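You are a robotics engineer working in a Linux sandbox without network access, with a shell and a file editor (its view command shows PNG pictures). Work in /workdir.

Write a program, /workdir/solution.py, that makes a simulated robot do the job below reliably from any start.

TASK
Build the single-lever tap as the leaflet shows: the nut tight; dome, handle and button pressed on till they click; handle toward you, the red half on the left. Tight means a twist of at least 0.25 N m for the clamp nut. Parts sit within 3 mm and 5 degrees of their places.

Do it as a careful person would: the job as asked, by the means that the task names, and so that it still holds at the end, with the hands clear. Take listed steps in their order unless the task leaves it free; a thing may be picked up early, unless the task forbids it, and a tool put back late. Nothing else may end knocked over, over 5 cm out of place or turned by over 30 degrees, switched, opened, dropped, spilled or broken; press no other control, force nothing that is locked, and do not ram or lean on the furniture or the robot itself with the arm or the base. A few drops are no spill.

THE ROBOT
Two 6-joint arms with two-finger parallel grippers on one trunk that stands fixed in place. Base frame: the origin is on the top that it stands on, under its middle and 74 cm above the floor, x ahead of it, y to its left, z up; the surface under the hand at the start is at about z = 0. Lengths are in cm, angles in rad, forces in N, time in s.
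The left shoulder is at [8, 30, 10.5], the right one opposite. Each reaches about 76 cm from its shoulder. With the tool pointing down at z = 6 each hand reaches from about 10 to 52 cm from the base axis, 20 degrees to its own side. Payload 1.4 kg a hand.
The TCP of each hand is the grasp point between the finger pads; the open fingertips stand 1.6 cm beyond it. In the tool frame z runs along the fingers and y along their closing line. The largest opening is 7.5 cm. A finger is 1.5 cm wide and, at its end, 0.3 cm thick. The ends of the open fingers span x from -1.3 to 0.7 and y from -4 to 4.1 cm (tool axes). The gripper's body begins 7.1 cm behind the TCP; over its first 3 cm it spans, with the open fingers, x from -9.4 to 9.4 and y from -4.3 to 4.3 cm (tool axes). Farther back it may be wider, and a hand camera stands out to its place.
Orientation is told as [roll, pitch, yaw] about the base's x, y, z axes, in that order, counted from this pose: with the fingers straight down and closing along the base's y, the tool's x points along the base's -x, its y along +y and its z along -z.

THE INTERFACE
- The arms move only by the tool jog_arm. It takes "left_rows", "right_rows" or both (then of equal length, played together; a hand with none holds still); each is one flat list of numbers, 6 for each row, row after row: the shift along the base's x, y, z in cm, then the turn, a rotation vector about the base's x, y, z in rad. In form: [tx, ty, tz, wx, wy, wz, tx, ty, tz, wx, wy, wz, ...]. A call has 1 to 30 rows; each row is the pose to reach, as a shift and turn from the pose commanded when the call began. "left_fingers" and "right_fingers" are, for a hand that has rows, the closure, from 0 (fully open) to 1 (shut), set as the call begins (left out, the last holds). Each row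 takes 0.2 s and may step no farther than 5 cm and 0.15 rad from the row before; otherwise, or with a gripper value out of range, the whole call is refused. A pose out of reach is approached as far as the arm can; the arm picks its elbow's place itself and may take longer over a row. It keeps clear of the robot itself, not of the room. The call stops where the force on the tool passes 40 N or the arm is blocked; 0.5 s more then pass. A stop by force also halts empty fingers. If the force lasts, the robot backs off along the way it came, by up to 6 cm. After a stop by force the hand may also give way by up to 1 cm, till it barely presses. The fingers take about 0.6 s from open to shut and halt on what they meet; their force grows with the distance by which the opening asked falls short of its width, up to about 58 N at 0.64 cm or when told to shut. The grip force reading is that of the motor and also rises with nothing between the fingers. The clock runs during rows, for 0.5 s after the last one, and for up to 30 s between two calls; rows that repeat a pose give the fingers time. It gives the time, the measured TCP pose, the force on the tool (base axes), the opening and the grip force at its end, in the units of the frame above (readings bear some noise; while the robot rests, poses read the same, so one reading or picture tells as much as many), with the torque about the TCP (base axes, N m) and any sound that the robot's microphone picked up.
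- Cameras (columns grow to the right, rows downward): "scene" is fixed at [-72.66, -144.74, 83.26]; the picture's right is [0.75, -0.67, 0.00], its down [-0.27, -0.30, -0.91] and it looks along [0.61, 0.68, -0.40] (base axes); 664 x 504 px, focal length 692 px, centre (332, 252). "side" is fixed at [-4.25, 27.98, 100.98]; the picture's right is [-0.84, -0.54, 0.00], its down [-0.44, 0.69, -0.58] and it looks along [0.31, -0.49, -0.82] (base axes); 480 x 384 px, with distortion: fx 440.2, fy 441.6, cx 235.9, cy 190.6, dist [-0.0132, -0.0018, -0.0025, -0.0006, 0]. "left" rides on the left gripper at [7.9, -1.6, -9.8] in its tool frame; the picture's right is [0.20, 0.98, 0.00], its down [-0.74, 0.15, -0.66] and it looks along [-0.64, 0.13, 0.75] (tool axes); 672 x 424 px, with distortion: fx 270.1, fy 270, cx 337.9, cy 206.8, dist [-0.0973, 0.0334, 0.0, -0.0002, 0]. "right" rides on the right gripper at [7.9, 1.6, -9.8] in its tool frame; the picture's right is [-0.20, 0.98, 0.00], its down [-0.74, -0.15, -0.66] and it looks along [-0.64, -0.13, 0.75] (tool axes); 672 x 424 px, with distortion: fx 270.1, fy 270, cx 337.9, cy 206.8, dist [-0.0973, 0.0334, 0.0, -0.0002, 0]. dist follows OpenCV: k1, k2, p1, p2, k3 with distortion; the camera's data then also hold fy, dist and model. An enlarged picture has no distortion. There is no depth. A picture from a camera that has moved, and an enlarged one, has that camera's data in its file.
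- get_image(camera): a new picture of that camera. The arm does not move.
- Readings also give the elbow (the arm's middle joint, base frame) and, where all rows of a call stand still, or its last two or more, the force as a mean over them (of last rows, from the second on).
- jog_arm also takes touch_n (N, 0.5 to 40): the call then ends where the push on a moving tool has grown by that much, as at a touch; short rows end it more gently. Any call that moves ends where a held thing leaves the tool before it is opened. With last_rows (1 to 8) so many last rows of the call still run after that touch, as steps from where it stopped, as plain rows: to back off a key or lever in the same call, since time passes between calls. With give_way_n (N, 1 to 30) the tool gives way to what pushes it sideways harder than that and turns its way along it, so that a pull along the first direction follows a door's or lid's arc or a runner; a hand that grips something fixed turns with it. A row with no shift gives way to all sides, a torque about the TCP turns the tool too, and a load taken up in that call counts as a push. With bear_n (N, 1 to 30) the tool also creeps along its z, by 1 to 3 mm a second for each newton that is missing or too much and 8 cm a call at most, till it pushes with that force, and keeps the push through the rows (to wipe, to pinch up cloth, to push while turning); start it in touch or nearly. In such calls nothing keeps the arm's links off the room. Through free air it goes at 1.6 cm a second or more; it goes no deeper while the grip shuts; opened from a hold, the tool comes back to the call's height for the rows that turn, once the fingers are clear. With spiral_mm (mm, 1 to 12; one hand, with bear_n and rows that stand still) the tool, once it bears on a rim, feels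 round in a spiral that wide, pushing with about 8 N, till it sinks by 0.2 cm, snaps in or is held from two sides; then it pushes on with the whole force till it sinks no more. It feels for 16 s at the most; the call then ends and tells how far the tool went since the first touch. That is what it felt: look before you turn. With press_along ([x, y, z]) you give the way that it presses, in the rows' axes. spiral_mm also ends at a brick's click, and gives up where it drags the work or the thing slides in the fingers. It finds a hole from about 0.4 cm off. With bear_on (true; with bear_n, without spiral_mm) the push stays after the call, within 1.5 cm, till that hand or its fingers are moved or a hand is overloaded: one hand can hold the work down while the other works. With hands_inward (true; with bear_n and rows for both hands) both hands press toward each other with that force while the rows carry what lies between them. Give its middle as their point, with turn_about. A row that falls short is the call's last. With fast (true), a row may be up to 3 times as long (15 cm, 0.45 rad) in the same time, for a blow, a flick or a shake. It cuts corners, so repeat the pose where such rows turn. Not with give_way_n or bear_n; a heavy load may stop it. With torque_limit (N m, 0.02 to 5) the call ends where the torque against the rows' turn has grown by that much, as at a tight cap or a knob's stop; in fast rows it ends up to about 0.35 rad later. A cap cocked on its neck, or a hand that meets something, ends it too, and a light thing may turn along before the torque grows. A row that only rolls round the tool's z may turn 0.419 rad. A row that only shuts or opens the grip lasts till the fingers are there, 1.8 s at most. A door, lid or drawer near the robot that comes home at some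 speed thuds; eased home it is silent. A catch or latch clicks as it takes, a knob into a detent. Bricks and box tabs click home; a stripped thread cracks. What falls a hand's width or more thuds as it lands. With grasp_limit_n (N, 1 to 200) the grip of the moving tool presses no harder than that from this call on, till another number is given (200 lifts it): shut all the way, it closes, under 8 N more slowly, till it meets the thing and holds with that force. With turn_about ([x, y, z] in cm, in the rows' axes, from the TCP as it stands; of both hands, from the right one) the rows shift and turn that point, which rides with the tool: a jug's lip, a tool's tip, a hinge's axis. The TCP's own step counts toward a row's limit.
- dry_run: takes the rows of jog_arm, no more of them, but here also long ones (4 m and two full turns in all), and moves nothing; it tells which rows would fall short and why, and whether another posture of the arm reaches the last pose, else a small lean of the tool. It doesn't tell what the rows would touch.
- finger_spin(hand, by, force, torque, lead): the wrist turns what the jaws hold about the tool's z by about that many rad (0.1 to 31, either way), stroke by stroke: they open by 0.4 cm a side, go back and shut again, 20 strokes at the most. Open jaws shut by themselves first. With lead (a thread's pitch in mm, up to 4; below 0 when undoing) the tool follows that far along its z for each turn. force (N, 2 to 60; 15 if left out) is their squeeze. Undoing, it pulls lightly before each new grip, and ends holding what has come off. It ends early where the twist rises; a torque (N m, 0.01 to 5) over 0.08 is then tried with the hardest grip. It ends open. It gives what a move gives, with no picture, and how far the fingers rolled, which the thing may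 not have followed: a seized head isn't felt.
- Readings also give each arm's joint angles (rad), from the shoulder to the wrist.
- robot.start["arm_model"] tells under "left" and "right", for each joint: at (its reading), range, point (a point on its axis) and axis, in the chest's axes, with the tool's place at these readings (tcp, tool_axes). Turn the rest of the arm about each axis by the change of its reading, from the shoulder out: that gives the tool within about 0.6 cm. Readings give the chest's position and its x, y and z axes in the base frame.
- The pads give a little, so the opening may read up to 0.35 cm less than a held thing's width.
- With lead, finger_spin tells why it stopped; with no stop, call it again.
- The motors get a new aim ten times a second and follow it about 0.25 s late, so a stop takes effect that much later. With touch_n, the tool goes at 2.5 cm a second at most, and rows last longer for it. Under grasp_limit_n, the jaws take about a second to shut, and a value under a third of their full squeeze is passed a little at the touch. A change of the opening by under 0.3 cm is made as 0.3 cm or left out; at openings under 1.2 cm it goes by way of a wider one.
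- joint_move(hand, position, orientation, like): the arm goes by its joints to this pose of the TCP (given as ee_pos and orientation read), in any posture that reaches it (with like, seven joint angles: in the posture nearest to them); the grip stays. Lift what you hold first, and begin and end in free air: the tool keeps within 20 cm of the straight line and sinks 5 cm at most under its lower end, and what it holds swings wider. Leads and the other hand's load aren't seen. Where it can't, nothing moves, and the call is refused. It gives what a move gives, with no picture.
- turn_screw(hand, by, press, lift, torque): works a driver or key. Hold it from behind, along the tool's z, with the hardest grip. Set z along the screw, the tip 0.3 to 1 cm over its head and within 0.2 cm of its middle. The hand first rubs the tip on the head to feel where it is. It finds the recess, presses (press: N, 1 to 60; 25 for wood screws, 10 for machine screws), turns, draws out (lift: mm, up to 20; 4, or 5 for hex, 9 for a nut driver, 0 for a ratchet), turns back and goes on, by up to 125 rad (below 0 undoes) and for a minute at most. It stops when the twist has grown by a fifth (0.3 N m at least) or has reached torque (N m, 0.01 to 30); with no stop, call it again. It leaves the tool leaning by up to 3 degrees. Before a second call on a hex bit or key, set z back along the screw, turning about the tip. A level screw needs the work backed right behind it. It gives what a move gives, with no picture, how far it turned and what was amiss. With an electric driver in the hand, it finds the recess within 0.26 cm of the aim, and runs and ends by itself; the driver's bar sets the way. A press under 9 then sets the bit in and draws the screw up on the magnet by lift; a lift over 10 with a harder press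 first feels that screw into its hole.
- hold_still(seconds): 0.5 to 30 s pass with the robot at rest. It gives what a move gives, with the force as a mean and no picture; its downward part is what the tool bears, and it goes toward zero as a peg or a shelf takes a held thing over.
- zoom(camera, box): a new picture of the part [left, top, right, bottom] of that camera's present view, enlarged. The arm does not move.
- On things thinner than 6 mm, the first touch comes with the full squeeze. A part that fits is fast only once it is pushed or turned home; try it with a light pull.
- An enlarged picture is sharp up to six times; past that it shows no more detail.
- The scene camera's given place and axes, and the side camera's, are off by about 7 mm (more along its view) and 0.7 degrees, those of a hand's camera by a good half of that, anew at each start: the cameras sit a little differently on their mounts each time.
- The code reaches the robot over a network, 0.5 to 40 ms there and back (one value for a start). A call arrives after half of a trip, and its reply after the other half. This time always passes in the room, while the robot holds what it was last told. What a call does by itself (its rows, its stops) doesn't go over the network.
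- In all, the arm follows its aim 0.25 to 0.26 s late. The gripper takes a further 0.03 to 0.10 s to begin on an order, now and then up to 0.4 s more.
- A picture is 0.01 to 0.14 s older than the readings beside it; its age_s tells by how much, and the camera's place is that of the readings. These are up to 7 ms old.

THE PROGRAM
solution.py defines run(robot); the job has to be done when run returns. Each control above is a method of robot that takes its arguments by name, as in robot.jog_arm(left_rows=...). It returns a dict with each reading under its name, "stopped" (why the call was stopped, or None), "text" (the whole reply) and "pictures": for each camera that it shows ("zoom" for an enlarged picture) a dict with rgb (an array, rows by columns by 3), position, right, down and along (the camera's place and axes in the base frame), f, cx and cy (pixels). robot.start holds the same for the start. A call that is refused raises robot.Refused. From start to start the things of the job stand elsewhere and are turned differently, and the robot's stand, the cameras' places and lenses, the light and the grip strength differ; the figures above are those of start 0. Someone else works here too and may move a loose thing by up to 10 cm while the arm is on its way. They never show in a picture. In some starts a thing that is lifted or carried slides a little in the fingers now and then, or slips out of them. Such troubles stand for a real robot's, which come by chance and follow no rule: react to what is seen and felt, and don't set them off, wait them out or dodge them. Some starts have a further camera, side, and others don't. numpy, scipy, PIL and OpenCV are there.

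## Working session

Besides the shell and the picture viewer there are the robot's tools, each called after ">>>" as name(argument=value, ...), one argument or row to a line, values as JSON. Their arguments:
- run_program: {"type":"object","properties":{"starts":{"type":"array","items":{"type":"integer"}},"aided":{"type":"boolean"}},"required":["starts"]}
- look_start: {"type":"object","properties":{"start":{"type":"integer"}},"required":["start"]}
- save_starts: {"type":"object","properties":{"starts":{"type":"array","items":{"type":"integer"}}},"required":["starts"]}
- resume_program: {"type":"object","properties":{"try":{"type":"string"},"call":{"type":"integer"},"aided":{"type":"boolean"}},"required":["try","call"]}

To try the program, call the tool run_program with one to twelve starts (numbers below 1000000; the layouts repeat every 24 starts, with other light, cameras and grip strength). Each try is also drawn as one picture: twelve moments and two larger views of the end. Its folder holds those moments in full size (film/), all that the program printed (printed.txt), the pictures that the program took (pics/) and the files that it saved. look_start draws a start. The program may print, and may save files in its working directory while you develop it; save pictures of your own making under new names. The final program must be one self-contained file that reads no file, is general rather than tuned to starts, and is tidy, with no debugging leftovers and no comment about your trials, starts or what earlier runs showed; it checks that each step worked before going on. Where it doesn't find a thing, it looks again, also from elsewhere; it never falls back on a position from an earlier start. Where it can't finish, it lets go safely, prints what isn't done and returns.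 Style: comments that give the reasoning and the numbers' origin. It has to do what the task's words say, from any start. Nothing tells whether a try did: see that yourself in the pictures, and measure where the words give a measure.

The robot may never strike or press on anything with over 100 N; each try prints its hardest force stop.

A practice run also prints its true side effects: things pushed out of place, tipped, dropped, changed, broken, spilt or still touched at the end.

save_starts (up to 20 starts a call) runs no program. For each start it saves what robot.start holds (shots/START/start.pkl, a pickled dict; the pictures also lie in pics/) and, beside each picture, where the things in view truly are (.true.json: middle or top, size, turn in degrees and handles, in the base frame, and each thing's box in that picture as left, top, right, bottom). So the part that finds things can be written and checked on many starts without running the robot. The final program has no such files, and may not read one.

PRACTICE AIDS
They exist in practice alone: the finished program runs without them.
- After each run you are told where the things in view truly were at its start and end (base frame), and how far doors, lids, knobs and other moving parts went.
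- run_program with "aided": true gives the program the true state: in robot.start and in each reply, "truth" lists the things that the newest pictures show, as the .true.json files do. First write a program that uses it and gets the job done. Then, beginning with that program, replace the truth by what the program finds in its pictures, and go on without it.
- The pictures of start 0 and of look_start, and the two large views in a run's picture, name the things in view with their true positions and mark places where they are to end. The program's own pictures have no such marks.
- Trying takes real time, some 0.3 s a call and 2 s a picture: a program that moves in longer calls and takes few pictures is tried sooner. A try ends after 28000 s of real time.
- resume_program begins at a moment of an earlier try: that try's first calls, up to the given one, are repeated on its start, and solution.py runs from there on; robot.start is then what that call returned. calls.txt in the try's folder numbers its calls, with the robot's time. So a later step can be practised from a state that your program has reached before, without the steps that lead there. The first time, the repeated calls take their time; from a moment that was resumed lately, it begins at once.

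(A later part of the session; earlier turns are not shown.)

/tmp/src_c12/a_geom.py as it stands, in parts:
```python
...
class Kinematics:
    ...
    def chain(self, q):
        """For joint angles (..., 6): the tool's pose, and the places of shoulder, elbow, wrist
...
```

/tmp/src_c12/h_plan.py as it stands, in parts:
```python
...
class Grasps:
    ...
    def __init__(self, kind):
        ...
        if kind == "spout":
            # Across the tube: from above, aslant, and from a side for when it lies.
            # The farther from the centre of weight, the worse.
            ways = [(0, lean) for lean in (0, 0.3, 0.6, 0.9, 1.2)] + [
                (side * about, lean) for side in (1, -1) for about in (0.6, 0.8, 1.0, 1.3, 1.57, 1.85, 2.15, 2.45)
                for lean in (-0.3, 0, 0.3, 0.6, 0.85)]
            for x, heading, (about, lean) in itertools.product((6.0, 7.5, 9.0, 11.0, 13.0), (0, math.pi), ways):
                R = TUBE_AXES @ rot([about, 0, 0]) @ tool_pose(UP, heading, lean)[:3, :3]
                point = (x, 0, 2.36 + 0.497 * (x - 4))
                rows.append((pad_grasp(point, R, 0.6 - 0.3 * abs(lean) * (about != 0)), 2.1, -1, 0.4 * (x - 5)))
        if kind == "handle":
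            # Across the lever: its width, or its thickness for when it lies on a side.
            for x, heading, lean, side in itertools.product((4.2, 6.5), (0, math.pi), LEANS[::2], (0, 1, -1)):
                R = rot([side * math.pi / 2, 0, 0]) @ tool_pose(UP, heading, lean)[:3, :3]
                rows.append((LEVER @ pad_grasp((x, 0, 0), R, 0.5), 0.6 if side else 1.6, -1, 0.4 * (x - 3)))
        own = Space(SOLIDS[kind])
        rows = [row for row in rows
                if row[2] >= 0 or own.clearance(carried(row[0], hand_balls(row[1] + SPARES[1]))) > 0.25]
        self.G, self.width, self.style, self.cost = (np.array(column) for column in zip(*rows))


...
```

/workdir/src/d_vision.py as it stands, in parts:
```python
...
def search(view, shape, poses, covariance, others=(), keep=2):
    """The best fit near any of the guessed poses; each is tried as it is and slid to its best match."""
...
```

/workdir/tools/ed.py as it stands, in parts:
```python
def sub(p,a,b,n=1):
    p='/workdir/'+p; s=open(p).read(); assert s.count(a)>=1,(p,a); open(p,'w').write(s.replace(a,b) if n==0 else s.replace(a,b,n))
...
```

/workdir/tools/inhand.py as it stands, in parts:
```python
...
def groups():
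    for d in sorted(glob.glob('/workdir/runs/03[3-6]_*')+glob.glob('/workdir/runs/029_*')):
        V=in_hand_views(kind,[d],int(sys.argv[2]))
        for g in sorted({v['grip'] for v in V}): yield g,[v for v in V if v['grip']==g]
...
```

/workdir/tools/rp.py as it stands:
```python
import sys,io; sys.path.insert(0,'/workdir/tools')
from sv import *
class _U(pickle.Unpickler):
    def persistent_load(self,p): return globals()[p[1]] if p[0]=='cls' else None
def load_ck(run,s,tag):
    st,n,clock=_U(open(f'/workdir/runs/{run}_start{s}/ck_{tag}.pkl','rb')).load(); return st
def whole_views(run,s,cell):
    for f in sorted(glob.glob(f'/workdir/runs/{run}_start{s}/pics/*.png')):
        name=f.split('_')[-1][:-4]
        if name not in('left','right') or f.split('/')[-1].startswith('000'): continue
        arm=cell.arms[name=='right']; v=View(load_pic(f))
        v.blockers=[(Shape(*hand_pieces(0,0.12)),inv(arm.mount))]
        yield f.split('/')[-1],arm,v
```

```bash
cd /workdir && python - <<'E'
import sys; sys.path.insert(0,'tools')
from ed import *
sub('src/h_plan.py','point = (x, 0, 2.36 + 0.497 * (x - 4))','point = (x, 0, 2.25 + 0.49 * (x - 3.81))')
sub('src/h_plan.py','0.6 if side else 1.6, -1','0.69 if side else 1.75, -1')
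E
grep -v "fit " runs/036_start55/out.txt | cut -c1-230 | sed -n 1,90p; cat src/k_handle.py
```

```text
[3 6s]    offers tap ['0.38/0.64 off 0']
[4 6s]    offers spout ['0.50/0.78 off 43']
[5 6s]    offers cartridge ['0.65/0.75 off 3', '0.65/0.74 off 3']
[7 6s]    offers handle ['0.45/0.74 off 60']
[8 6s] SCAN left [ 0.21 -0.45  1.8   1.45  1.56 -0.  ] missing ['base ring', 'glide ring', 'spout', 'cartridge', 'nut', 'dome', 'handle', 'button', 'peg board', 'ribbed board', 'leaflet', 'glide ring'] o6
[9 6s]    offers spout ['0.51/0.72 off 37']
[10 6s]    offers base ring ['0.58/0.67 off 80', '0.47/0.66 off 63']
[12 6s]    offers cartridge ['0.67/0.61 off 1']
[13 6s]    offers nut ['0.94/0.84 off 1']
[14 6s]    offers dome ['0.69/0.87 off 1', '0.66/0.83 off 2']
[16 6s]    offers handle ['0.65/0.86 off 23', '0.62/0.90 off 20']
[18 6s]    offers button ['0.86/0.89 off 1']
[19 6s] SCAN right [ 0.01 -0.45  1.8   1.45  1.57 -0.01] missing ['base ring', 'glide ring', 'spout', 'handle', 'peg board', 'ribbed board', 'glide ring'] o17
[19 6s] SURVEY ['base ring', 'glide ring']
[21 16s]    offers base ring ['0.46/0.68 off 63']
[22 16s]    offers handle ['0.70/0.73 off 1']
[23 16s] SCAN right [-0.6  -0.44  1.79  1.46  1.57  0.  ] missing ['base ring', 'glide ring', 'spout', 'peg board', 'ribbed board', 'glide ring'] o20
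[25 20s]    offers spout ['0.60/0.61 off 2', '0.46/0.66 off 49']
[27 20s] SCAN right [-0.6  -0.29  1.89  1.49  1.57  0.  ] missing ['base ring', 'glide ring', 'peg board', 'ribbed board', 'glide ring'] o23
[29 24s] SCAN right [-0.9  -0.43  1.79  1.46  1.57  0.  ] missing ['base ring', 'glide ring', 'peg board', 'ribbed board', 'glide ring'] o24
[31 26s] SCAN right [-0.91 -0.29  1.89  1.49  1.56 -0.  ] missing ['base ring', 'glide ring', 'peg board', 'ribbed board', 'glide ring'] o25
[33 29s] SCAN right [-0.3  -0.43  1.79  1.47  1.57 -0.  ] missing ['base ring', 'glide ring', 'peg board', 'ribbed board', 'glide ring'] o26
[35 33s] SCAN right [ 0.3  -0.44  1.79  1.46  1.57 -0.01] missing ['base ring', 'glide ring', 'peg board', 'ribbed board', 'glide ring'] o27
[37 37s]    offers peg board ['0.71/0.88 off 1', '0.49/0.79 off 6']
[39 37s]    offers ribbed board ['0.59/0.70 off 1', '0.43/0.74 off 14']
[41 37s]    offers glide ring ['0.82/0.80 off 1', '0.74/0.80 off 1']
[43 37s]    offers base ring ['0.63/0.66 off 1']
[44 37s] SCAN left [ 0.9  -0.29  1.88  1.49  1.57 -0.  ] missing ['ribbed board'] o35
[44 37s] CHECKPOINT p1 call 44
[44 37s] ===== advance base ring
[47 37s] plan base ring right cost 4.1 final lean 0.30 open 6.7 at [  3.24 -15.69] target [-0.   -0.    1.8  -2.36]
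[50 37s] plan base ring right cost 4.1 final lean 0.30 open 6.7 at [  3.24 -15.69] target [-0.   -0.    1.8  -2.36]
[52 52s] view base ring right [  1.51 -19.82  16.32] lean 0.41
[53 52s]    offers ribbed board ['0.94/0.65 off 1', '0.59/0.69 off 3']
[55 52s] SCAN right [ 2.08 -0.78  2.15  1.48  1.77  0.59] missing [] o38
[56 52s] located base ring off 0.03 [  3.74 -15.7    0.01]
[56 52s]    TRUE base ring [2.3, -15.7, 0.6] yaw -159.0 tilt 0 [0.0, 1.1]
[79 52s] plan base ring left cost 8.8 final lean 0.72 open 6.7 at [  3.74 -15.7 ] target [-0.   -0.    1.8  -2.36]
[82 69s] view base ring left [ 10.28 -11.36  13.38] lean 0.61
[83 69s] SCAN left [ 1.33  0.38  1.37  1.15  1.02 -1.11] missing [] o39
[84 69s] located base ring off 1.13 [  2.61 -15.72  -0.02]
[84 69s]    TRUE base ring [2.3, -15.7, 0.6] yaw -159.0 tilt 0 [0.0, 1.1]
[96 69s] plan base ring right cost 8.4 final lean 0.30 open 6.7 at [  2.61 -15.72] target [-0.    0.    1.8   1.57]
[96 69s] GRIP base ring right cost 8.4 final lean 0.30 open 6.7 at [  2.61 -15.72] target [-0.    0.    1.8   1.57]
[100 92s]   steady [-0.06  0.1  -0.04  0.01 -0.03 -0.07]
[101 92s] located base ring off 0.86 [  3.47 -15.72   0.01]
[101 92s]    TRUE base ring [2.3, -15.7, 0.6] yaw -159.0 tilt 0 [0.0, 1.1]
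[102 95s]   steady [ 0.1  -0.02  0.05  0.04  0.11  0.04]
[103 95s] located base ring off 0.05 [  3.52 -15.71   0.01]
[103 95s]    TRUE base ring [2.3, -15.7, 0.6] yaw -159.0 tilt 0 [0.0, 1.1]
[104 96s]   TEXT jog_arm right hand out of reach, approached as far as the arm can: row 1 (row 1: the arm would meet the robot's body; short by 0.4 cm and 0.017 rad)
[104 96s]   steady [-0.02  0.03  1.96  0.41 -0.04  0.77]
[105 97s]   TEXT jog_arm right hand out of reach, approached as far as the arm can: row 1 (row 1: the arm would meet the robot's body; short by 0.4 cm and 0.035 rad)
[105 97s]   steady [-0.02  0.02  1.96  0.41 -0.03  0.89]
[105 97s] SETBACK the hand doesn't get to its place
[130 97s] plan base ring right cost inf final lean 0.30 open 7.5 at [  3.52 -15.71] target [0.  0.  1.8 0. ]
[155 97s] plan base ring right cost inf final lean 0.30 open 7.5 at [  3.52 -15.71] target [0.  0.  1.8 0. ]
[155 97s] view base ring right [  3.15 -15.53   6.79] lean 0.30
[180 97s] plan base ring right cost inf final lean 0.30 open 7.5 at [  3.52 -15.71] target [0.  0.  1.8 0. ]
[180 97s] SETBACK no hand can get at the base ring
[205 97s] plan base ring right cost inf final lean 0.30 open 7.5 at [  3.52 -15.71] target [0.  0.  1.8 0. ]
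[230 97s] plan base ring right cost inf final lean 0.30 open 7.5 at [  3.52 -15.71] target [0.  0.  1.8 0. ]
[230 97s] view base ring right [  3.15 -15.53   6.79] lean 0.30
[255 97s] plan base ring right cost inf final lean 0.30 open 7.5 at [  3.52 -15.71] target [0.  0.  1.8 0. ]
[255 97s] SETBACK no hand can get at the base ring
[280 97s] plan base ring right cost inf final lean 0.30 open 7.5 at [  3.52 -15.71] target [0.  0.  1.8 0. ]
[305 97s] plan base ring right cost inf final lean 0.30 open 7.5 at [  3.52 -15.71] target [0.  0.  1.8 0. ]
[305 97s] view base ring right [  3.15 -15.53   6.79] lean 0.30
[330 97s] plan base ring right cost inf final lean 0.30 open 7.5 at [  3.52 -15.71] target [0.  0.  1.8 0. ]
[330 97s] SETBACK no hand can get at the base ring
[355 97s] plan base ring right cost inf final lean 0.30 open 7.5 at [  3.52 -15.71] target [0.  0.  1.8 0. ]
[380 97s] plan base ring right cost inf final lean 0.30 open 7.5 at [  3.52 -15.71] target [0.  0.  1.8 0. ]
[380 97s] view base ring right [  3.15 -15.53   6.79] lean 0.30
[405 97s] plan base ring right cost inf final lean 0.30 open 7.5 at [  3.52 -15.71] target [0.  0.  1.8 0. ]
[405 97s] SETBACK no hand can get at the base ring
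[430 97s] plan base ring right cost inf final lean 0.30 open 7.5 at [  3.52 -15.71] target [0.  0.  1.8 0. ]
[455 97s] plan base ring right cost inf final lean 0.30 open 7.5 at [  3.52 -15.71] target [0.  0.  1.8 0. ]
[455 97s] view base ring right [  3.15 -15.53   6.79] lean 0.30
[480 97s] plan base ring right cost inf final lean 0.30 open 7.5 at [  3.52 -15.71] target [0.  0.  1.8 0. ]
[480 97s] SETBACK no hand can get at the base ring
[505 97s] plan base ring right cost inf final lean 0.30 open 7.5 at [  3.52 -15.71] target [0.  0.  1.8 0. ]
[530 97s] plan base ring right cost inf final lean 0.30 open 7.5 at [  3.52 -15.71] target [0.  0.  1.8 0. ]
[530 97s] view base ring right [  3.15 -15.53   6.79] lean 0.30
[555 97s] plan base ring right cost inf final lean 0.30 open 7.5 at [  3.52 -15.71] target [0.  0.  1.8 0. ]
[555 97s] SETBACK no hand can get at the base ring
[580 97s] plan base ring right cost inf final lean 0.30 open 7.5 at [  3.52 -15.71] target [0.  0.  1.8 0. ]
[605 97s] plan base ring right cost inf final lean 0.30 open 7.5 at [  3.52 -15.71] target [0.  0.  1.8 0. ]
[605 97s] view base ring right [  3.15 -15.53   6.79] lean 0.30
[630 97s] plan base ring right cost inf final lean 0.30 open 7.5 at [  3.52 -15.71] target [0.  0.  1.8 0. ]
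[630 97s] SETBACK no hand can get at the base ring
# ---------------------------------------------------------- taking and leaving
# A part on the tap has about 1 mm of play round the axis; its height and its turn are in question.
ON_TAP = spread((0.06, 0.06, 0.4), 0.025, 0.15)
# The fingers let go this much wider than the part.
LETTING_GO = 1.4


def middle_of(cell, thing):
    return apply(cell.pose_of(thing), shape_of(thing.kind).middle)


def go_to_view(cell, arm, thing, near, whim, used=()):
    """Moves to a posture close to the angles `near` from which the camera sees a thing well, if there is one,
    and from another side than from the places `used`.

    A loose thing is seen steeply and with all that lies round it, with the fingers 10 cm over the
    table. A part on the tap is seen closer and more from the side, which shows its height.
    """
    closest, slant = (20, 0.9) if thing in cell.stack else (26, 0.55)
    point = middle_of(cell, thing)
    bearing = math.atan2(*(point[:2] - arm.kin.base)[::-1])
    poses = []
    for turn, lean in itertools.product(np.arange(-6, 7) * 0.3, (-0.15, 0.1, 0.35, 0.6)):
        T = tool_pose(point, bearing + turn, lean)
        poses += [shifted(T, point - apply(T @ arm.mount, (closest + farther) * unit((0, row, 1))))
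                  for row in (-0.45, -0.2) for farther in (0, 4, 9, 15)]
    q, margin = arm.kin.inverse(np.array(poses))
    cameras = np.array(poses) @ arm.mount
    rays = cameras[:, :3, 3] - point
    sight_lines = point + unit(rays)[:, None] * np.array([4, 6, 8, 11, 14, 18])[:, None]
    # All of the thing should be in the picture's upper half, which is free of the fingers.
    C = carried(np.linalg.inv(cameras), part_balls(thing.kind, cell.pose_of(thing)))
    cut_off = ((np.abs(C[..., 1] / C[..., 2] + 0.3) > 0.38) | (np.abs(C[..., 0] / C[..., 2]) > 1.1)).mean(1)
    cost = (0.6 * np.linalg.norm(q - near, axis=1) + 0.1 * np.linalg.norm(rays, axis=1) + 6 * cut_off
            + 1.5 * np.abs(np.arccos(unit(rays)[:, 2]) - slant) + whim * cell.chance.random(len(q))
            + 2 * ramp(cell.space(but=thing).distance(sight_lines).min(1), 1.5, -0.5))
    if thing in cell.stack and thing.kind in LEVERED:
        # From a side, a turn would look like a droop.
        cost += 2.5 * np.abs(unit(rays) @ cell.pose_of(thing)[:3, 1])
    for eye in used:
        cost += 6 * ramp(unit(rays[:, :2]) @ unit((eye - point)[:2]), math.cos(0.9), 1)
    gaps = room(arm, q, hand_balls(FULL_OPENING), cell.space(arm))
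    cost = np.where((margin > 0.05) & (gaps > 2), cost + 0.5 * np.maximum(4 - gaps, 0), np.inf)
    if cost.min() < np.inf:
        travel(arm, q[cost.argmin()], FULL_OPENING)
    return cost.min() < np.inf


def inspect(cell, arm, thing, guesses=()):
    """Measures how a part sits on the tap, also trying `guesses` in the tap's axes; tells whether it shows."""
    shape = shape_of(thing.kind)
    view = arm.look(middle_of(cell, thing), max(shape.radius + 1.5, 6 if guesses else 4.5))
    cell.measure_tap(arm, view, but=thing)
    tap, others = cell.tap_shapes(but=thing)
    poses = [cell.tap @ T for T in (cell.stack[thing], *guesses)]
    if thing.kind in LEVERED:
        poses += [cell.tap @ flat_pose(0, 0, 0, turn) @ cell.stack[thing] for turn in np.arange(-20, 21) * 0.03]
    fit = search(view, shape, poses, cell.doubt(arm, poses[0], ON_TAP, True), [(tap, cell.tap), *others], keep=4)
    if fit.score < 0.5 or fit.count < 40:
        return False
    T = cell.learn(arm, view, fit, ON_TAP, True)
    cell.stack[thing] = inv(cell.tap) @ T
    return True


def grounded(cell, spout):
    """The spout's pose with its hub on what lies under it: the peg's board or the table."""
    under = apply(spout.T, (0, 0, 2.4)) * (1, 1, 0) + 0.6 * UP
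    ground = 1.2 * (cell.space(but=spout).distance(under) < 0)
    lowest = apply(spout.T, Shape(pieces_of("spout", 24)[0]).vertices)[:, 2].min()
    return shifted(spout.T, (ground - lowest) * UP)


def locate(cell, arm, thing, whole):
    """Finds a part's exact pose from where the hand is; gives by how many cm it was off, a turn
    counted as the way of a fingertip 4 cm out.

    Only a picture that holds the `whole` spout tells its tilt where it lies on something. From right
    over it a part may be hidden; the look from the side has to do then.
    """
    kind, middle = thing.kind, pose(p=shape_of(thing.kind).middle)
    before = cell.pose_of(thing) @ middle
    if thing in cell.stack:
        if not inspect(cell, arm, thing) and whole:
            raise Setback(f"the {kind} doesn't show on the tap")
    else:
        T, shift = levelled(kind, thing.T), max(thing.blur / 2, 0.8)
        freedom = spread((shift, shift, 0.03), 0.004, 0.15)
        if kind == "spout" and cell.space(but=thing).clearance(part_balls(kind, T)) < 0.5:
            T, freedom = grounded(cell, thing), spread((shift, shift, 0.15), 0.08 if whole else 0.02, 0.1)
        others, rest = [(shape_of(k, 24), A) for k, A in cell.standing(thing)], rest_of(kind, T)
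        guesses = [T]
        if whole and thing.tumbled and kind in LIDS and rest < 2:
            guesses.append(T @ inv(RESTS[kind][rest]) @ RESTS[kind][1 - rest])
        fit = max((examine(cell, arm, kind, guess, others, freedom) for guess in guesses), key=lambda f: f.support)
        if fit.count < 60 and not whole:
            return 0.0
        # Chrome that mirrors the table may show only a third of its edges; its colours then have to agree.
        needed = 0.55 if fit.surprise > 12 else 0.3 if Sight(fit.view).agreement(kind, fit.T) > 0.75 else 0.42
        if fit.score < needed or fit.count < 60:
            thing.quality = 0.0
            thing.refuted.append(thing.T[:3, 3])
            raise Setback(f"the {kind} isn't where it was")
        # A fit that is far from its guess tells of a moved part, not of the arm's errors.
        thing.T = cell.learn(arm, fit.view, fit, freedom) if fit.surprise < 30 else fit.T
        thing.quality, thing.blur, thing.rival = max(thing.quality, fit.score), blur(cell, arm, thing.T), fit.rival
    off = gap(cell.pose_of(thing) @ middle, before)
    return max(norm(off[:3]), 4 * norm(off[3:]))


def look_over(cell, arm, thing, near, whim):
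    """Looks at a part and its neighbours from a safe height; tells whether it lay where it was thought to."""
    park(cell.other(arm))
    used = []
    while len(used) < 3 and go_to_view(cell, arm, thing, near, whim, used):
        before = middle_of(cell, thing)
        used.append(scan(cell, arm).eye)
        if norm(middle_of(cell, thing) - before) > 4:
            return False
        locate(cell, arm, thing, whole=True)
        if not thing.rival:
            break
    return True


def grip(cell, plan):
    """Takes a last look from over the part and shuts the fingers on it; False if it has moved."""
    arm, thing = plan.arm, plan.thing
    park(cell.other(arm))
    travel(arm, over(arm, cell.pose_of(thing) @ plan.grasp, HOVER), plan.opening)
    for _ in range(3):
        arm.steady(over(arm, cell.pose_of(thing) @ plan.grasp, HOVER))
        arm.take_up_load()
        off = locate(cell, arm, thing, whole=False)
        if off > 1.5:
            return False
        if off < 0.4:
            break
    T = cell.pose_of(thing) @ plan.grasp
    arm.settle(over(arm, T, 3), 0.15)
    for attempt in range(3):
        off = arm.steady(T)
        # Friction holds a stretched arm up by 0.4 cm at the most, and a fingertip may brush the table.
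        if off[2] > (0.5 if attempt else 0.9):
            arm.line(over(arm, T, HOVER))
            raise Setback(f"the fingers met something on their way to the {thing.kind}")
        if norm(off[:3]) < 0.15:
            break
        arm.take_up_load()
    arm.set_opening(0)
    # The pads give by up to 0.35 cm.
    if not plan.width - 0.5 < arm.opening < plan.width + 0.15:
        arm.set_opening(plan.opening)
        arm.line(over(arm, T, HOVER))
        raise Setback(f"the fingers didn't shut on the {thing.kind}")
    arm.held, arm.held_width = thing, arm.opening
    thing.quality, thing.rival, thing.tumbled = 1.0, False, False
    T = inv(arm.true_pose()) @ cell.pose_of(thing)
    # The fingers draw the part to their middle.
    arm.in_hand = arm.as_gripped = shifted(T, (0, -apply(T, plan.grasp[:3, 3])[1], 0))
    cell.stack.pop(thing, None)
    return True


def take(cell, planner, whim):
    """Grips a part as `planner` tells, planning anew after each look; gives the plan that it followed."""
    looked = set()
    for _ in range(9):
        plan = planner()
        arm, thing = plan.arm, plan.thing
        # A plan counts as failed till it has got through.
        thing.failures.append(plan)
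        if (arm, thing) not in looked:
            near = arm.angles(cell.pose_of(thing) @ plan.grasp) if plan.cost < math.inf else arm.read_angles()
            if look_over(cell, arm, thing, near, whim):
                looked.add((arm, thing))
        elif plan.cost == math.inf:
            raise Setback(f"no hand can get at the {thing.kind}")
        elif grip(cell, plan):
            thing.failures.clear()
            return plan
        else:
            looked.clear()
        thing.failures.pop()
    raise Setback(f"the {thing.kind} doesn't stay in its place")


def look_in_hand(cell, arm):
    shape = shape_of(arm.held.kind)
    cell.measure_held(arm, arm.look(apply(arm.held_pose, shape.middle), shape.radius + 1.5))


def lift(cell, arm):
    """Raises the held part. It may slide in the fingers, so it is its own rise that counts."""
    spout = arm.held.kind == "spout"
    arm.set_load(SPOUT_WEIGHT * spout)
    # The spout has to come off its peg.
    goal = arm.held_pose[2, 3] + HOVER + 1.5 * spout
    for _ in range(3):
        if goal - arm.held_pose[2, 3] > 0.8:
            arm.steady(over(arm, arm.true_pose(), goal - arm.held_pose[2, 3]))
            arm.take_up_load()
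            look_in_hand(cell, arm)


def let_go(cell, arm, on_tap=None):
    """Opens the hand and draws it up. The part is left on the table, or at the pose `on_tap`."""
    arm.set_load(0.0)
    thing, tool = arm.held, arm.true_pose()
    arm.set_opening(arm.held_width + LETTING_GO + 0.15)
    arm.held, rise = None, HOVER
    if on_tap is None:
        thing.T, thing.blur = levelled(thing.kind, tool @ arm.in_hand), 2.0
        thing.tumbled = tilt_of(tool @ arm.in_hand) > 0.3
    else:
        cell.stack[thing] = on_tap
        if norm(tool[:2, 3] - cell.tap[:2, 3]) < 4:
            rise = max(stack_top(cell) + 1.5 + TIP - tool[2, 3], 3)
    if abs(tool[2, 1]) > 0.2:
        # One finger is partly under the part, so the hand first draws back along the fingers.
        tool = tool @ pose(p=(0, 0, -2))
        arm.line(tool)
    arm.line(shifted(tool, rise * UP))


def choose_place(cell, arm):
    """The pose in which to let go of the held part: as level as may be, where it has the easiest way on."""
    thing = arm.held
    step = next(step for step in cell.steps if step.kind == thing.kind and step.thing not in cell.stack)
    detour, (poses, tipping) = Detour(cell, thing, step), releases(thing.kind)
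    onward = np.where(detour.free, np.minimum(detour.lying, 50), np.inf)
    onward += (0.3 + step.whim) * cell.chance.random(onward.shape)
    balls, space = hand_balls(arm.held_width + 1), planning_space(cell, arm, thing)
    least, best, place = tipping + onward.min(1)[:, None], math.inf, None
    for rest, k in zip(*np.unravel_index(least.argsort(None), least.shape)):
        if least[rest, k] < best - 0.5:
            tools = detour.places @ poses[rest, k] @ inv(arm.in_hand)
            cost = pose_cost(arm, [tools, over(arm, tools, HOVER)], balls, space) + tipping[rest, k] + onward[rest]
            if cost.min() < best:
                best, place = cost.min(), detour.places[cost.argmin()] @ poses[rest, k]
    if place is None:
        raise Setback(f"no place to put the {thing.kind} down")
    return place


def put_down(cell, arm):
    T = choose_place(cell, arm)
    travel(arm, shifted(T @ inv(arm.in_hand), HOVER * UP))
    look_in_hand(cell, arm)
    arm.settle(shifted(T @ inv(arm.in_hand), 2.5 * UP), 0.2)
    # The table is where the hand stays behind its command.
    for height in np.arange(0.8, -1.8, -0.5):
        if arm.steady(shifted(T @ inv(arm.in_hand), height * UP))[2] > 0.3:
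            break
    let_go(cell, arm)
```

```bash
cd /workdir; grep -v "fit " runs/032_start7/out.txt | grep -v "offers\|SCAN" | cut -c1-200 | sed -n 1,28p; ls runs/030_start7 runs/031_start7 | grep -v "^o[0-9]"; grep -n "031\|030" -r exp/*.py | head; ls exp
```

```text
runs/030_start7:
calls.txt
film
film.png
out.txt
pics
printed.txt
probe.pkl
solution.py

runs/031_start7:
calls.txt
film
film.png
out.txt
printed.txt
solution.py
exp/p3.py:4:    cell.stack[2]=(cell.stack[2][0],pose(rot([0,.031,.028]),(-.07,0,3.37)))
base0.py
dev.py
e1.py
e2.py
e3.py
e4.py
flip.py
full.py
p1.py
p2.py
p3.py
probe.py
s1.py
s2.py
t1.py
t2.py
```

```bash
cd /workdir && cat src/a_geom.py | sed -n 75,170p; sed -n 60,125p src/e_space.py
```

```text
    """The shift and the turn that lead from pose B to pose A."""
    return np.r_[A[:3, 3] - B[:3, 3], rotvec(A[:3, :3] @ B[:3, :3].T)]


def nudged(T, d):
    return pose(rot(d[3:]) @ T[:3, :3], T[:3, 3] + d[:3])


def tilt_of(T):
    return math.acos(np.clip(T[2, 2], -1, 1))


# ----------------------------------------------------------------- kinematics
class Kinematics:
    """Closed-form kinematics of one arm, with lengths taken from robot.start["arm_model"].

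    Joints: base turn, shoulder, elbow, wrist pitch, wrist swing, roll. The last two axes
    meet in a point that stays in the arm's upright plane, which gives the closed form.
    """
    JOINTS = [0, 1, 3, 4, 5, 6]

    def __init__(self, model, chest):
        at = np.array(model["at"])[self.JOINTS]
        pts = np.array(model["point"])[self.JOINTS] + chest
        axes = unit(np.array(model["axis"])[self.JOINTS])
        self.limits = np.array(model["range"])[self.JOINTS]
        tool = pose(Rotation.from_matrix(np.array(model["tool_axes"]).T).as_matrix(), np.add(model["tcp"], chest))
        self.base = pts[0, :2]
        self.sign = float(np.sign(axes[0, 2]))
        self.shoulder = np.array([norm(pts[1, :2] - self.base), pts[1, 2]])
        self.upper, self.fore = norm(pts[2] - pts[1]), norm(pts[3] - pts[2])
        fore = pts[3] - pts[2]
        self.fore_bend = at[1] + at[2] - math.atan2(norm(fore[:2]), fore[2])
        wrist = pts[5] + axes[5] * ((pts[4] - pts[5]) @ axes[5])
        self.link = norm(wrist - pts[3])
        self.wrist_in_tool = apply(inv(tool), wrist)

    def chain(self, q):
        """For joint angles (..., 6): the tool's pose, and the places of shoulder, elbow, wrist
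        pitch, wrist centre and the swing motor's far end."""
        q0, q1, q2, q3, q4, q5 = np.moveaxis(np.asarray(q, float), -1, 0)[..., None]
        heading, swing, roll = self.sign * q0, self.sign * (math.pi / 2 - q4), self.sign * q5
        out = np.concatenate([np.cos(heading), np.sin(heading), 0 * heading], -1)

        def ray(angle):
            return np.sin(angle) * out + np.cos(angle) * UP
        shoulder = np.append(self.base, self.shoulder[1]) + self.shoulder[0] * out
        elbow = shoulder + self.upper * ray(q1)
        wrist = elbow + self.fore * ray(q1 + q2 - self.fore_bend)
        link, x0 = ray(q1 + q2 + q3), ray(q1 + q2 + q3 + math.pi / 2)
        centre = wrist + self.link * link
        z = np.cos(swing) * link + np.sin(swing) * np.cross(UP, out)
        x = np.cos(roll) * x0 + np.sin(roll) * np.cross(z, x0)
        T = np.zeros(z.shape[:-1] + (4, 4))
        T[..., :3, :3] = np.stack([x, np.cross(z, x), z], -1)
        T[..., :3, 3], T[..., 3, 3] = centre - T[..., :3, :3] @ self.wrist_in_tool, 1
        return T, np.stack([shoulder, elbow, wrist, centre, centre - 7 * x0], -2)

    def forward(self, q):
        return self.chain(q)[0]

    def jacobian(self, q):
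        """Shift (cm) and turn of the tool for each radian of each joint."""
        T = self.forward(q + 1e-5 * np.eye(7, 6))
        return np.array([gap(A, T[6]) for A in T[:6]]).T / 1e-5

    def weight_torques(self, q):
        """What the arm's own weight (kg, rough figures for an arm of this size) asks of each joint."""
        T, points = self.chain(q + 1e-5 * np.eye(7, 6))
        energy = 0.0981 * (points[:, :4, 2] @ [0.65, 1.15, 0.7, 0.65] + 0.7 * (T[:, 2] @ [-3, 0, -9, 1]))
        return (energy[6] - energy[:6]) / 1e-5

    def inverse(self, T):
        """Elbow-up joint angles for poses (..., 4, 4), and their least distance from a limit."""
        R, s = T[..., :3, :3], self.sign
        w = T[..., :3, 3] + R @ self.wrist_in_tool
        d = w[..., :2] - self.base
        heading = np.arctan2(d[..., 1], d[..., 0])
        out = np.stack([np.cos(heading), np.sin(heading), 0 * heading], -1)
        side = np.stack([-np.sin(heading), np.cos(heading), 0 * heading], -1)
        z = R[..., :, 2]
        swing = np.arcsin(np.clip((z * side).sum(-1), -1, 1))
        pitch = np.arctan2((z * out).sum(-1), z[..., 2]) % (2 * math.pi)
        r = np.hypot(d[..., 0], d[..., 1]) - self.link * np.sin(pitch) - self.shoulder[0]
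        h = w[..., 2] - self.link * np.cos(pitch) - self.shoulder[1]
        c = (r * r + h * h - self.upper ** 2 - self.fore ** 2) / (2 * self.upper * self.fore)
        bend = np.arccos(np.clip(c, -1, 1))
        q1 = np.arctan2(r, h) - np.arctan2(self.fore * np.sin(bend), self.upper + self.fore * np.cos(bend))
        q2 = bend + self.fore_bend
        x0 = np.cos(pitch)[..., None] * out - np.sin(pitch)[..., None] * UP
        roll = np.arctan2((R[..., :, 0] * np.cross(z, x0)).sum(-1), (R[..., :, 0] * x0).sum(-1))
        q = np.stack([s * heading, q1, q2, pitch - q1 - q2, math.pi / 2 - s * swing, s * roll], -1)
        margin = np.minimum(q - self.limits[:, 0], self.limits[:, 1] - q).min(-1)
        # A stretched elbow is a limit too: there the tool can't be moved outward.
        return q, np.minimum(margin, np.where(c < 1, bend - 0.3, 0.7 - c))
        return best.reshape(P.shape[:-1])

    def clearance(self, balls):
        return (self.distance(balls[..., :3]) - balls[..., 3]).min(-1)


def finger_balls(opening):
    """Balls that fill the fingers; they grow toward the palm, where the hand's place is less sure."""
    table, balls = np.array(FINGER[::-1]), []
    for z in (1.45, 0.9, 0.2, -0.7, -1.8, -3.2, -4.7, -6.2):
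        x0, x1, inner, outer = (np.interp(z, table[:, 0], table[:, k]) for k in (1, 2, 3, 4))
        r, spare = (outer - inner) / 2, 0.08 * (1.45 - z)
        for x in np.linspace(x0 + r, x1 - r, int((x1 - x0) / (0.45 + 1.5 * r)) + 2):
            balls += [(x, side * (opening / 2 + inner + r + spare), z, r + spare) for side in (1, -1)]
    return np.array(balls)


# Palm, gripper motor, camera bracket and camera, from the robot's description and its pictures.
PALM_BALLS = np.array([(x, y, -8.7, 1.9) for x in (-7.8, -5.2, -2.7, -0.2) for y in (-4.2, -1.4, 1.4, 4.2)]
                      + [(-4.4, 0, -12.5, 3.6), (4.3, 0, -11.8, 1.6), (8.6, -1.3, -10.6, 2.3), (8.6, 1.3, -10.6, 2.3)])


def hand_balls(opening):
    return np.concatenate([finger_balls(opening), PALM_BALLS])


def part_balls(kind, T):
    points = apply(T, shape_of(kind, 12).vertices)
    if kind in ("spout", "handle"):
        points = np.concatenate([points[::3], apply(T, shape_of(kind, 12).surface_points(1.6)[0])])
    _, first = np.unique(np.round(points / 1.2), axis=0, return_index=True)
    return np.c_[points[first], np.full(len(first), 0.1)]


def carried(T, balls):
    """Balls given in tool axes, for tool poses (..., 4, 4)."""
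    P = balls[:, :3] @ np.swapaxes(T[..., :3, :3], -1, -2) + T[..., None, :3, 3]
    return np.concatenate([P, np.broadcast_to(balls[:, 3:], P.shape[:-1] + (1,))], -1)


def link_balls(points):
    """Balls along an arm's links, from the points of Kinematics.chain."""
    rows = [(0, 1, 0.35, 4.5), (0, 1, 0.7, 4.5), (1, 2, 0, 5.2), (1, 2, 0.25, 4.8), (1, 2, 0.5, 4.3),
            (1, 2, 0.75, 4.3), (2, 3, 0, 4.8), (3, 4, 0, 4.2), (3, 4, 0.7, 3.8)]
    a, b, t, r = (np.array(column) for column in zip(*rows))
    P = points[..., a, :] * (1 - t[:, None]) + points[..., b, :] * t[:, None]
    return np.concatenate([P, np.broadcast_to(r[:, None], P.shape[:-1] + (1,))], -1)


def arm_rods(kin, q):
    """Rods (from, to, radius) round an arm's links, its wrist motors and its hand camera."""
    T, (shoulder, elbow, wrist, centre, motor) = kin.chain(q)
    return [(np.append(kin.base, 0), shoulder, 4.5), (shoulder, elbow, 4.0), (elbow, wrist, 4.5),
            (wrist, centre, 3.5), (centre, motor, 3.3), (apply(T, (-2, 0, -13)), apply(T, (8.8, 0, -10.6)), 1.0),
            (apply(T, (8.8, -1.7, -10.8)), apply(T, (8.8, 1.7, -10.8)), 1.8)]


def own_clearance(kin, points, balls):
    """How far balls (..., n, 4) stay from the arm's own foot and upper arm."""
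    foot = np.broadcast_to(np.append(kin.base, 0), points[..., 0, :].shape)
    best = np.inf
    for a, b, r in ((foot, points[..., 0, :], 5.0), (points[..., 0, :], points[..., 1, :], 3.5)):
        d, to = (b - a)[..., None, :], balls[..., :3] - a[..., None, :]
        t = np.clip((to * d).sum(-1, keepdims=True) / (d * d).sum(-1, keepdims=True), 0, 1)
        best = np.minimum(best, (np.linalg.norm(to - t * d, axis=-1) - r - balls[..., 3]).min(-1))
    return best
```

```bash
cd /workdir && cat exp/probe.py; head -c 1500 runs/030_start7/out.txt; echo; head -c 2500 runs/031_start7/out.txt; echo; cut -c1-200 runs/032_start7/out.txt | head -30; ls runs/*_start7 runs/*_start31 -d
```

```text
def run(robot):
    cell=Cell(robot); _S['cell']=cell; rng=np.random.default_rng(1); out=[]
    for arm in cell.arms:
        up = arm.kin.inverse(shifted(arm.read_pose(), (-1.5, 0, 4)))[0]
        arm.run(path_through(arm, [arm.aim, up, tucked(arm, up[0])], 3.2)[0], opening=6.7)
    arm=cell.arms[1]; n=0
    for arm,count in ((cell.arms[1],200),(cell.arms[0],60)):
      n=0
      while n<count:
        near=rng.random()<.5
        p=np.array([2.3,-15.7,2.0]) if near else np.array([rng.uniform(-6,20),rng.uniform(-24,12),rng.uniform(1,10)])
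        T=tool_pose(p,rng.uniform(-3.2,3.2),rng.uniform(-.4,.85))
        q,m=arm.kin.inverse(T)
        if m<.05: continue
        if room(arm,q,hand_balls(6.7),cell.space(arm))<-1.0: continue
        top=tucked(arm,q[0]); top[5]=q[5]; mid=q-.35*np.eye(6)[1]
        qs=[arm.aim+(top-arm.aim)*t for t in (.25,.5,.75,1)]+[top+(mid-top)*t for t in (.5,1)]+[mid+(q-mid)*t for t in (.5,1)]
        rows=np.concatenate([gap(A,arm.sent) for A in arm.kin.forward(np.array(qs))]).tolist()
        try: r=robot.dry_run(**{arm.name+'_rows':rows})['text']
        except robot.Refused as e: r='REFUSED '+str(e)
        r1=robot.dry_run(**{arm.name+'_rows':rows[-6:]})
        out.append((arm.name,q,np.array(qs),r,near,r1['text'],list(r1))); n+=1
    pickle.dump(out,open('probe.pkl','wb'))


runs/015_start7
runs/023_start7
runs/029_start31
runs/030_start7
runs/031_start7
runs/032_start7
```

```bash
cd /workdir && ls -la runs/031_start7 runs/032_start7 | head -30; head -c 3000 runs/031_start7/printed.txt; echo ----; head -c 1500 runs/032_start7/printed.txt; tail -40 runs/032_start7/solution.py
```

```text
runs/031_start7:
total 1032
drwxr-xr-x  3 agent agent   4096 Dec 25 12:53 .
drwxr-xr-x 84 agent agent   4096 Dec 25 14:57 ..
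-rw-r--r--  1 agent agent     16 Jan  1  1970 calls.txt
drwxr-xr-x  2 agent agent   4096 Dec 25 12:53 film
-rw-r--r--  1 agent agent 895967 Jan  1  1970 film.png
-rw-r--r--  1 agent agent      0 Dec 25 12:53 out.txt
-rw-r--r--  1 agent agent    651 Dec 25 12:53 printed.txt
-rw-r--r--  1 agent agent 135389 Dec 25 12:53 solution.py

runs/032_start7:
total 1420
drwxr-xr-x  4 agent agent    4096 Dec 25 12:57 .
drwxr-xr-x 84 agent agent    4096 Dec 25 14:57 ..
-rw-r--r--  1 agent agent    9708 Jan  1  1970 calls.txt
drwxr-xr-x  2 agent agent    4096 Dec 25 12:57 film
-rw-r--r--  1 agent agent 1065440 Jan  1  1970 film.png
-rw-r--r--  1 agent agent       0 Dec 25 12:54 out.txt
drwxr-xr-x  2 agent agent    4096 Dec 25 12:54 pics
-rw-r--r--  1 agent agent       0 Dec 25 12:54 printed.txt
-rw-r--r--  1 agent agent  217078 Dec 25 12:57 probe.pkl
-rw-r--r--  1 agent agent  135389 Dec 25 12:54 solution.py
Traceback (most recent call last):
  File "solution.py", line 2705, in run
    cell=Cell(robot); _S['cell']=cell; rng=np.random.default_rng(1); out=[]
  File "solution.py", line 1045, in __init__
    self.arms = [Arm(self, name) for name in ("left", "right")]
                 ~~~^^^^^^^^^^^^
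  File "solution.py", line 842, in __init__
    self.lens = start["pictures"][name]
                ~~~~~~~~~~~~~~~~~^^^^^^
KeyError: 'left'
----
class _P(pickle.Pickler):
    def persistent_id(self,o):
        if isinstance(o,type) and globals().get(o.__name__) is o: return ('cls',o.__name__)
        if o is _S.get('robot'): return ('robot',)
class _U(pickle.Unpickler):
    def persistent_load(self,p): return globals()[p[1]] if p[0]=='cls' else _S['robot']
def checkpoint(tag,state):
    with open('ck_%s.pkl'%tag,'wb') as f: _P(f).dump((state,_S['n'],_S['cell'].readings['clock']))
    say('CHECKPOINT',tag,'call',_S['n'])
def resumed(robot):
    """the state of the checkpoint named in /workdir/resume.txt, if this is a resumed try"""
    _S['robot']=robot
    if robot.start.get('clock',1)==0: return None
    state,_S['n'],clock=_U(open('/workdir/'+open('/workdir/resume.txt').read().strip(),'rb')).load()
    return state


def run(robot):
    cell=Cell(robot); _S['cell']=cell; rng=np.random.default_rng(1); out=[]
    for arm in cell.arms:
        up = arm.kin.inverse(shifted(arm.read_pose(), (-1.5, 0, 4)))[0]
        arm.run(path_through(arm, [arm.aim, up, tucked(arm, up[0])], 3.2)[0], opening=6.7)
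    arm=cell.arms[1]; n=0
    for arm,count in ((cell.arms[1],200),(cell.arms[0],60)):
      n=0
      while n<count:
        near=rng.random()<.5
        p=np.array([2.3,-15.7,2.0]) if near else np.array([rng.uniform(-6,20),rng.uniform(-24,12),rng.uniform(1,10)])
        T=tool_pose(p,rng.uniform(-3.2,3.2),rng.uniform(-.4,.85))
        q,m=arm.kin.inverse(T)
        if m<.05: continue
        if room(arm,q,hand_balls(6.7),cell.space(arm))<-1.0: continue
        top=tucked(arm,q[0]); top[5]=q[5]; mid=q-.35*np.eye(6)[1]
        qs=[arm.aim+(top-arm.aim)*t for t in (.25,.5,.75,1)]+[top+(mid-top)*t for t in (.5,1)]+[mid+(q-mid)*t for t in (.5,1)]
        rows=np.concatenate([gap(A,arm.sent) for A in arm.kin.forward(np.array(qs))]).tolist()
        try: r=robot.dry_run(**{arm.name+'_rows':rows})['text']
        except robot.Refused as e: r='REFUSED '+str(e)
        r1=robot.dry_run(**{arm.name+'_rows':rows[-6:]})
        out.append((arm.name,q,np.array(qs),r,near,r1['text'],list(r1))); n+=1
    pickle.dump(out,open('probe.pkl','wb'))
```

```bash
cd /workdir && grep -v "fit " runs/029_start31/out.txt | grep -v "offers\|SCAN" | cut -c1-200 | sed -n 1,22p; python - <<'E'
import sys; sys.path.insert(0,'/workdir/tools')
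from rp import *
import collections,re
out=pickle.load(open('runs/032_start7/probe.pkl','rb'))
c=collections.Counter((o[0],o[4],re.sub(r'[-\d.]+','#',o[5])[:260]) for o in out)
for k,v in c.most_common(12): print(v,k)
E
```

```text
[16 6s] SURVEY ['base ring', 'glide ring']
[52 47s] CHECKPOINT p1 call 52
[52 47s] ===== advance base ring
[52 47s] plan base ring left cost 4.3 VIA lean 0.60 open 7.5 at [  3.24 -16.07] target [30.   -8.    0.    1.57]
[52 47s] plan base ring left cost 4.3 VIA lean 0.60 open 7.5 at [  3.24 -16.07] target [30.   -8.    0.    1.57]
[55 60s] view base ring left [ 10.11 -11.2   13.13] lean 0.60
[57 60s] located base ring off 0.86 [  2.5  -15.64  -0.02]
[57 60s]    TRUE base ring [2.3, -15.7, 0.6] yaw -159.0 tilt 0 [0.0, 1.1]
[57 60s] plan base ring right cost 1.4 final lean 0.36 open 7.5 at [  2.5  -15.64] target [-0.    0.    1.8   1.57]
[59 71s] view base ring right [ -3.78 -16.81  13.74] lean 0.14
[61 71s] located base ring off 0.21 [  3.61 -15.83   0.01]
[61 71s]    TRUE base ring [2.3, -15.7, 0.6] yaw -159.0 tilt 0 [0.0, 1.1]
[61 71s] plan base ring right cost 3.3 final lean 0.15 open 6.7 at [  3.61 -15.83] target [ 0.   0.   1.8 -0. ]
[61 71s] GRIP base ring right cost 3.3 final lean 0.15 open 6.7 at [  3.61 -15.83] target [ 0.   0.   1.8 -0. ]
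[62 76s]   TEXT jog_arm right hand out of reach, approached as far as the arm can: row 16 (row 16: the arm would meet the robot's body; short by 0.8 cm and 0.035 rad)
[63 77s]   TEXT jog_arm right hand out of reach, approached as far as the arm can: row 2 (row 2: the arm would meet the robot's body; short by 0.8 cm and 0.035 rad)
[63 77s]   steady [ 0.14  0.35  0.65  1.31 -0.96 -0.24]
[64 77s] located base ring off 0.12 [  3.5  -15.82   0.02]
[64 77s]    TRUE base ring [2.3, -15.7, 0.6] yaw -159.0 tilt 0 [0.0, 1.1]
[65 78s]   TEXT jog_arm right hand out of reach, approached as far as the arm can: row 2 (row 2: the arm would meet the robot's body; short by 1.4 cm and 0.017 rad)
[65 78s]   steady [ 0.26  0.33  2.44  1.35 -1.12  0.34]
[66 79s]   TEXT jog_arm right hand out of reach, approached as far as the arm can: row 2 (row 2: the arm would meet the robot's body; short by 1.3 cm and 0.017 rad)
69 ('right', False, 'every row is in reach')
43 ('right', True, "right hand would fall short: row # (row #: the arm would meet the robot's body; short by # cm and # rad; no clear posture reaches the last pose from here; it does with the tool turned by [#, #, #] rad about the base axes)")
39 ('right', True, "right hand would fall short: row # (row #: the arm would meet the robot's body; short by # cm and # rad; no clear posture reaches the last pose from here)")
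25 ('left', False, 'every row is in reach')
18 ('left', True, "left hand would fall short: row # (row #: the arm would meet the robot's body; short by # cm and # rad; no clear posture reaches the last pose from here; it does with the tool turned by [#, #, #] rad about the base axes)")
14 ('right', True, "right hand would fall short: row # (row #: the arm would meet the robot's body; short by # cm and # rad; another posture of the arm reaches the last pose)")
13 ('left', True, "left hand would fall short: row # (row #: the arm would meet the robot's body; short by # cm and # rad; no clear posture reaches the last pose from here)")
12 ('right', True, 'right hand would fall short: row # (row #: joint # at its end (# is at the shoulder); short by # cm and # rad; no clear posture reaches the last pose from here; it does with the tool turned by [#, #, #] rad about the base axes)')
6 ('right', False, 'right hand would fall short: row # (row #: joint # at its end (# is at the shoulder); short by # cm and # rad; another posture of the arm reaches the last pose)')
6 ('right', False, "right hand would fall short: row # (row #: the arm would meet the robot's body; short by # cm and # rad; another posture of the arm reaches the last pose)")
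4 ('right', False, "right hand would fall short: row # (row #: the arm would meet the robot's body; short by # cm and # rad; no clear posture reaches the last pose from here; it does with the tool turned by [#, #, #] rad about the base axes)")
4 ('right', True, 'right hand would fall short: row # (row #: joint # at its end (# is at the shoulder); short by # cm and # rad; no clear posture reaches the last pose from here)')
```

View /workdir/runs/036_start55/pics/000_scene.png

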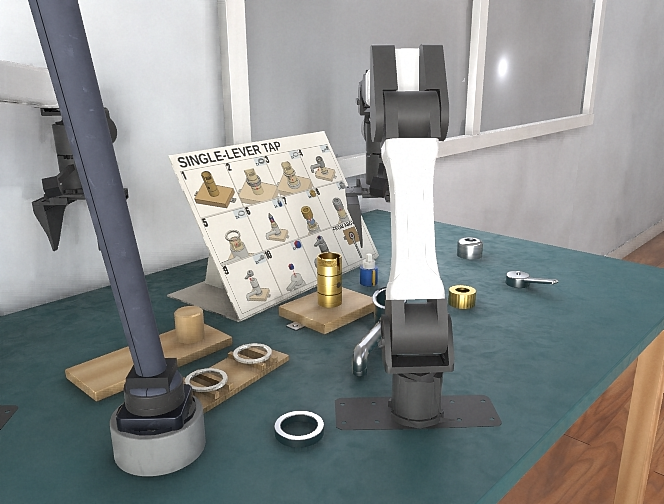

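```bash
cd /workdir && grep -n "gripped\|SETBACK\|=====" runs/029_start31/out.txt | head -12 | cut -c1-150; cat > /tmp/t10.py <<'E'
import sys; sys.path.insert(0,'/workdir/tools')
from rp import *
import collections,re
cell=load_ck('036',55,'p1')['cell']
out=pickle.load(open('runs/032_start7/probe.pkl','rb'))
rows=[]
for name,q,qs,r,near,r1,_ in out:
    arm=cell.arms[name=='right']; T,pts=arm.kin.chain(q)
    ok1='no clear posture' not in r1; okp='every row' in r
    m=re.search(r'row (\d+): ([^;]*); short by ([\d.]+) cm',r)
    lean=math.acos(-T[2,2]); 
    if near: rows.append((name,round(math.degrees(math.atan2(-T[1,0],-T[0,0]))),round(lean*np.sign(T[2,0]),2),ok1,okp,pts[3].round(1),m.groups() if m else ''))
for r in sorted(rows,key=lambda r:r[:2]):
    if r[3] or r[4]: print(*r)
print(len(rows))
E
python /tmp/t10.py
```

```text
63:[52 47s] ===== advance base ring
89:[66 79s] SETBACK the hand doesn't get to its place
109:[74 90s] SETBACK the hand doesn't get to its place
135:[87 120s] SETBACK the hand doesn't get to its place
153:[100 144s] SETBACK the fingers met something on their way to the base ring
173:[109 164s] SETBACK the hand doesn't get to its place
193:[117 178s] SETBACK the hand doesn't get to its place
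211:[130 201s] SETBACK the fingers met something on their way to the base ring
231:[139 221s] SETBACK the hand doesn't get to its place
right 152 0.39 True True [ -6.9 -10.9  15.7] 
right 154 0.08 True True [ -2.9 -13.2  18.2] 
right 156 0.31 True True [ -6.1 -11.9  16.5] 
right 157 0.34 True True [ -6.6 -12.   16.3] 
right 161 0.21 True True [ -5.  -13.2  17.4] 
right 161 -0.01 True True [ -1.6 -14.3  18.7] 
right 162 -0.2 False True [  1.3 -15.4  19.2] 
right 164 0.21 True True [ -5.1 -13.5  17.4] 
right 164 0.29 True True [ -6.3 -13.2  16.7] 
right 165 0.14 True True [ -4.1 -14.   17.9] 
right 169 0.15 True True [ -4.4 -14.3  17.8] 
right 170 0.07 True True [ -3.1 -14.7  18.3] 
right 173 0.04 False True [ -2.7 -15.1  18.5] 
right 173 0.27 True True [ -6.2 -14.6  16.9] 
right 174 0.07 False True [ -3.2 -15.1  18.3] 
right 176 0.22 True True [ -5.5 -15.2  17.3] 
right 177 0.4 True True [ -8.1 -15.2  15.7] 
143
```

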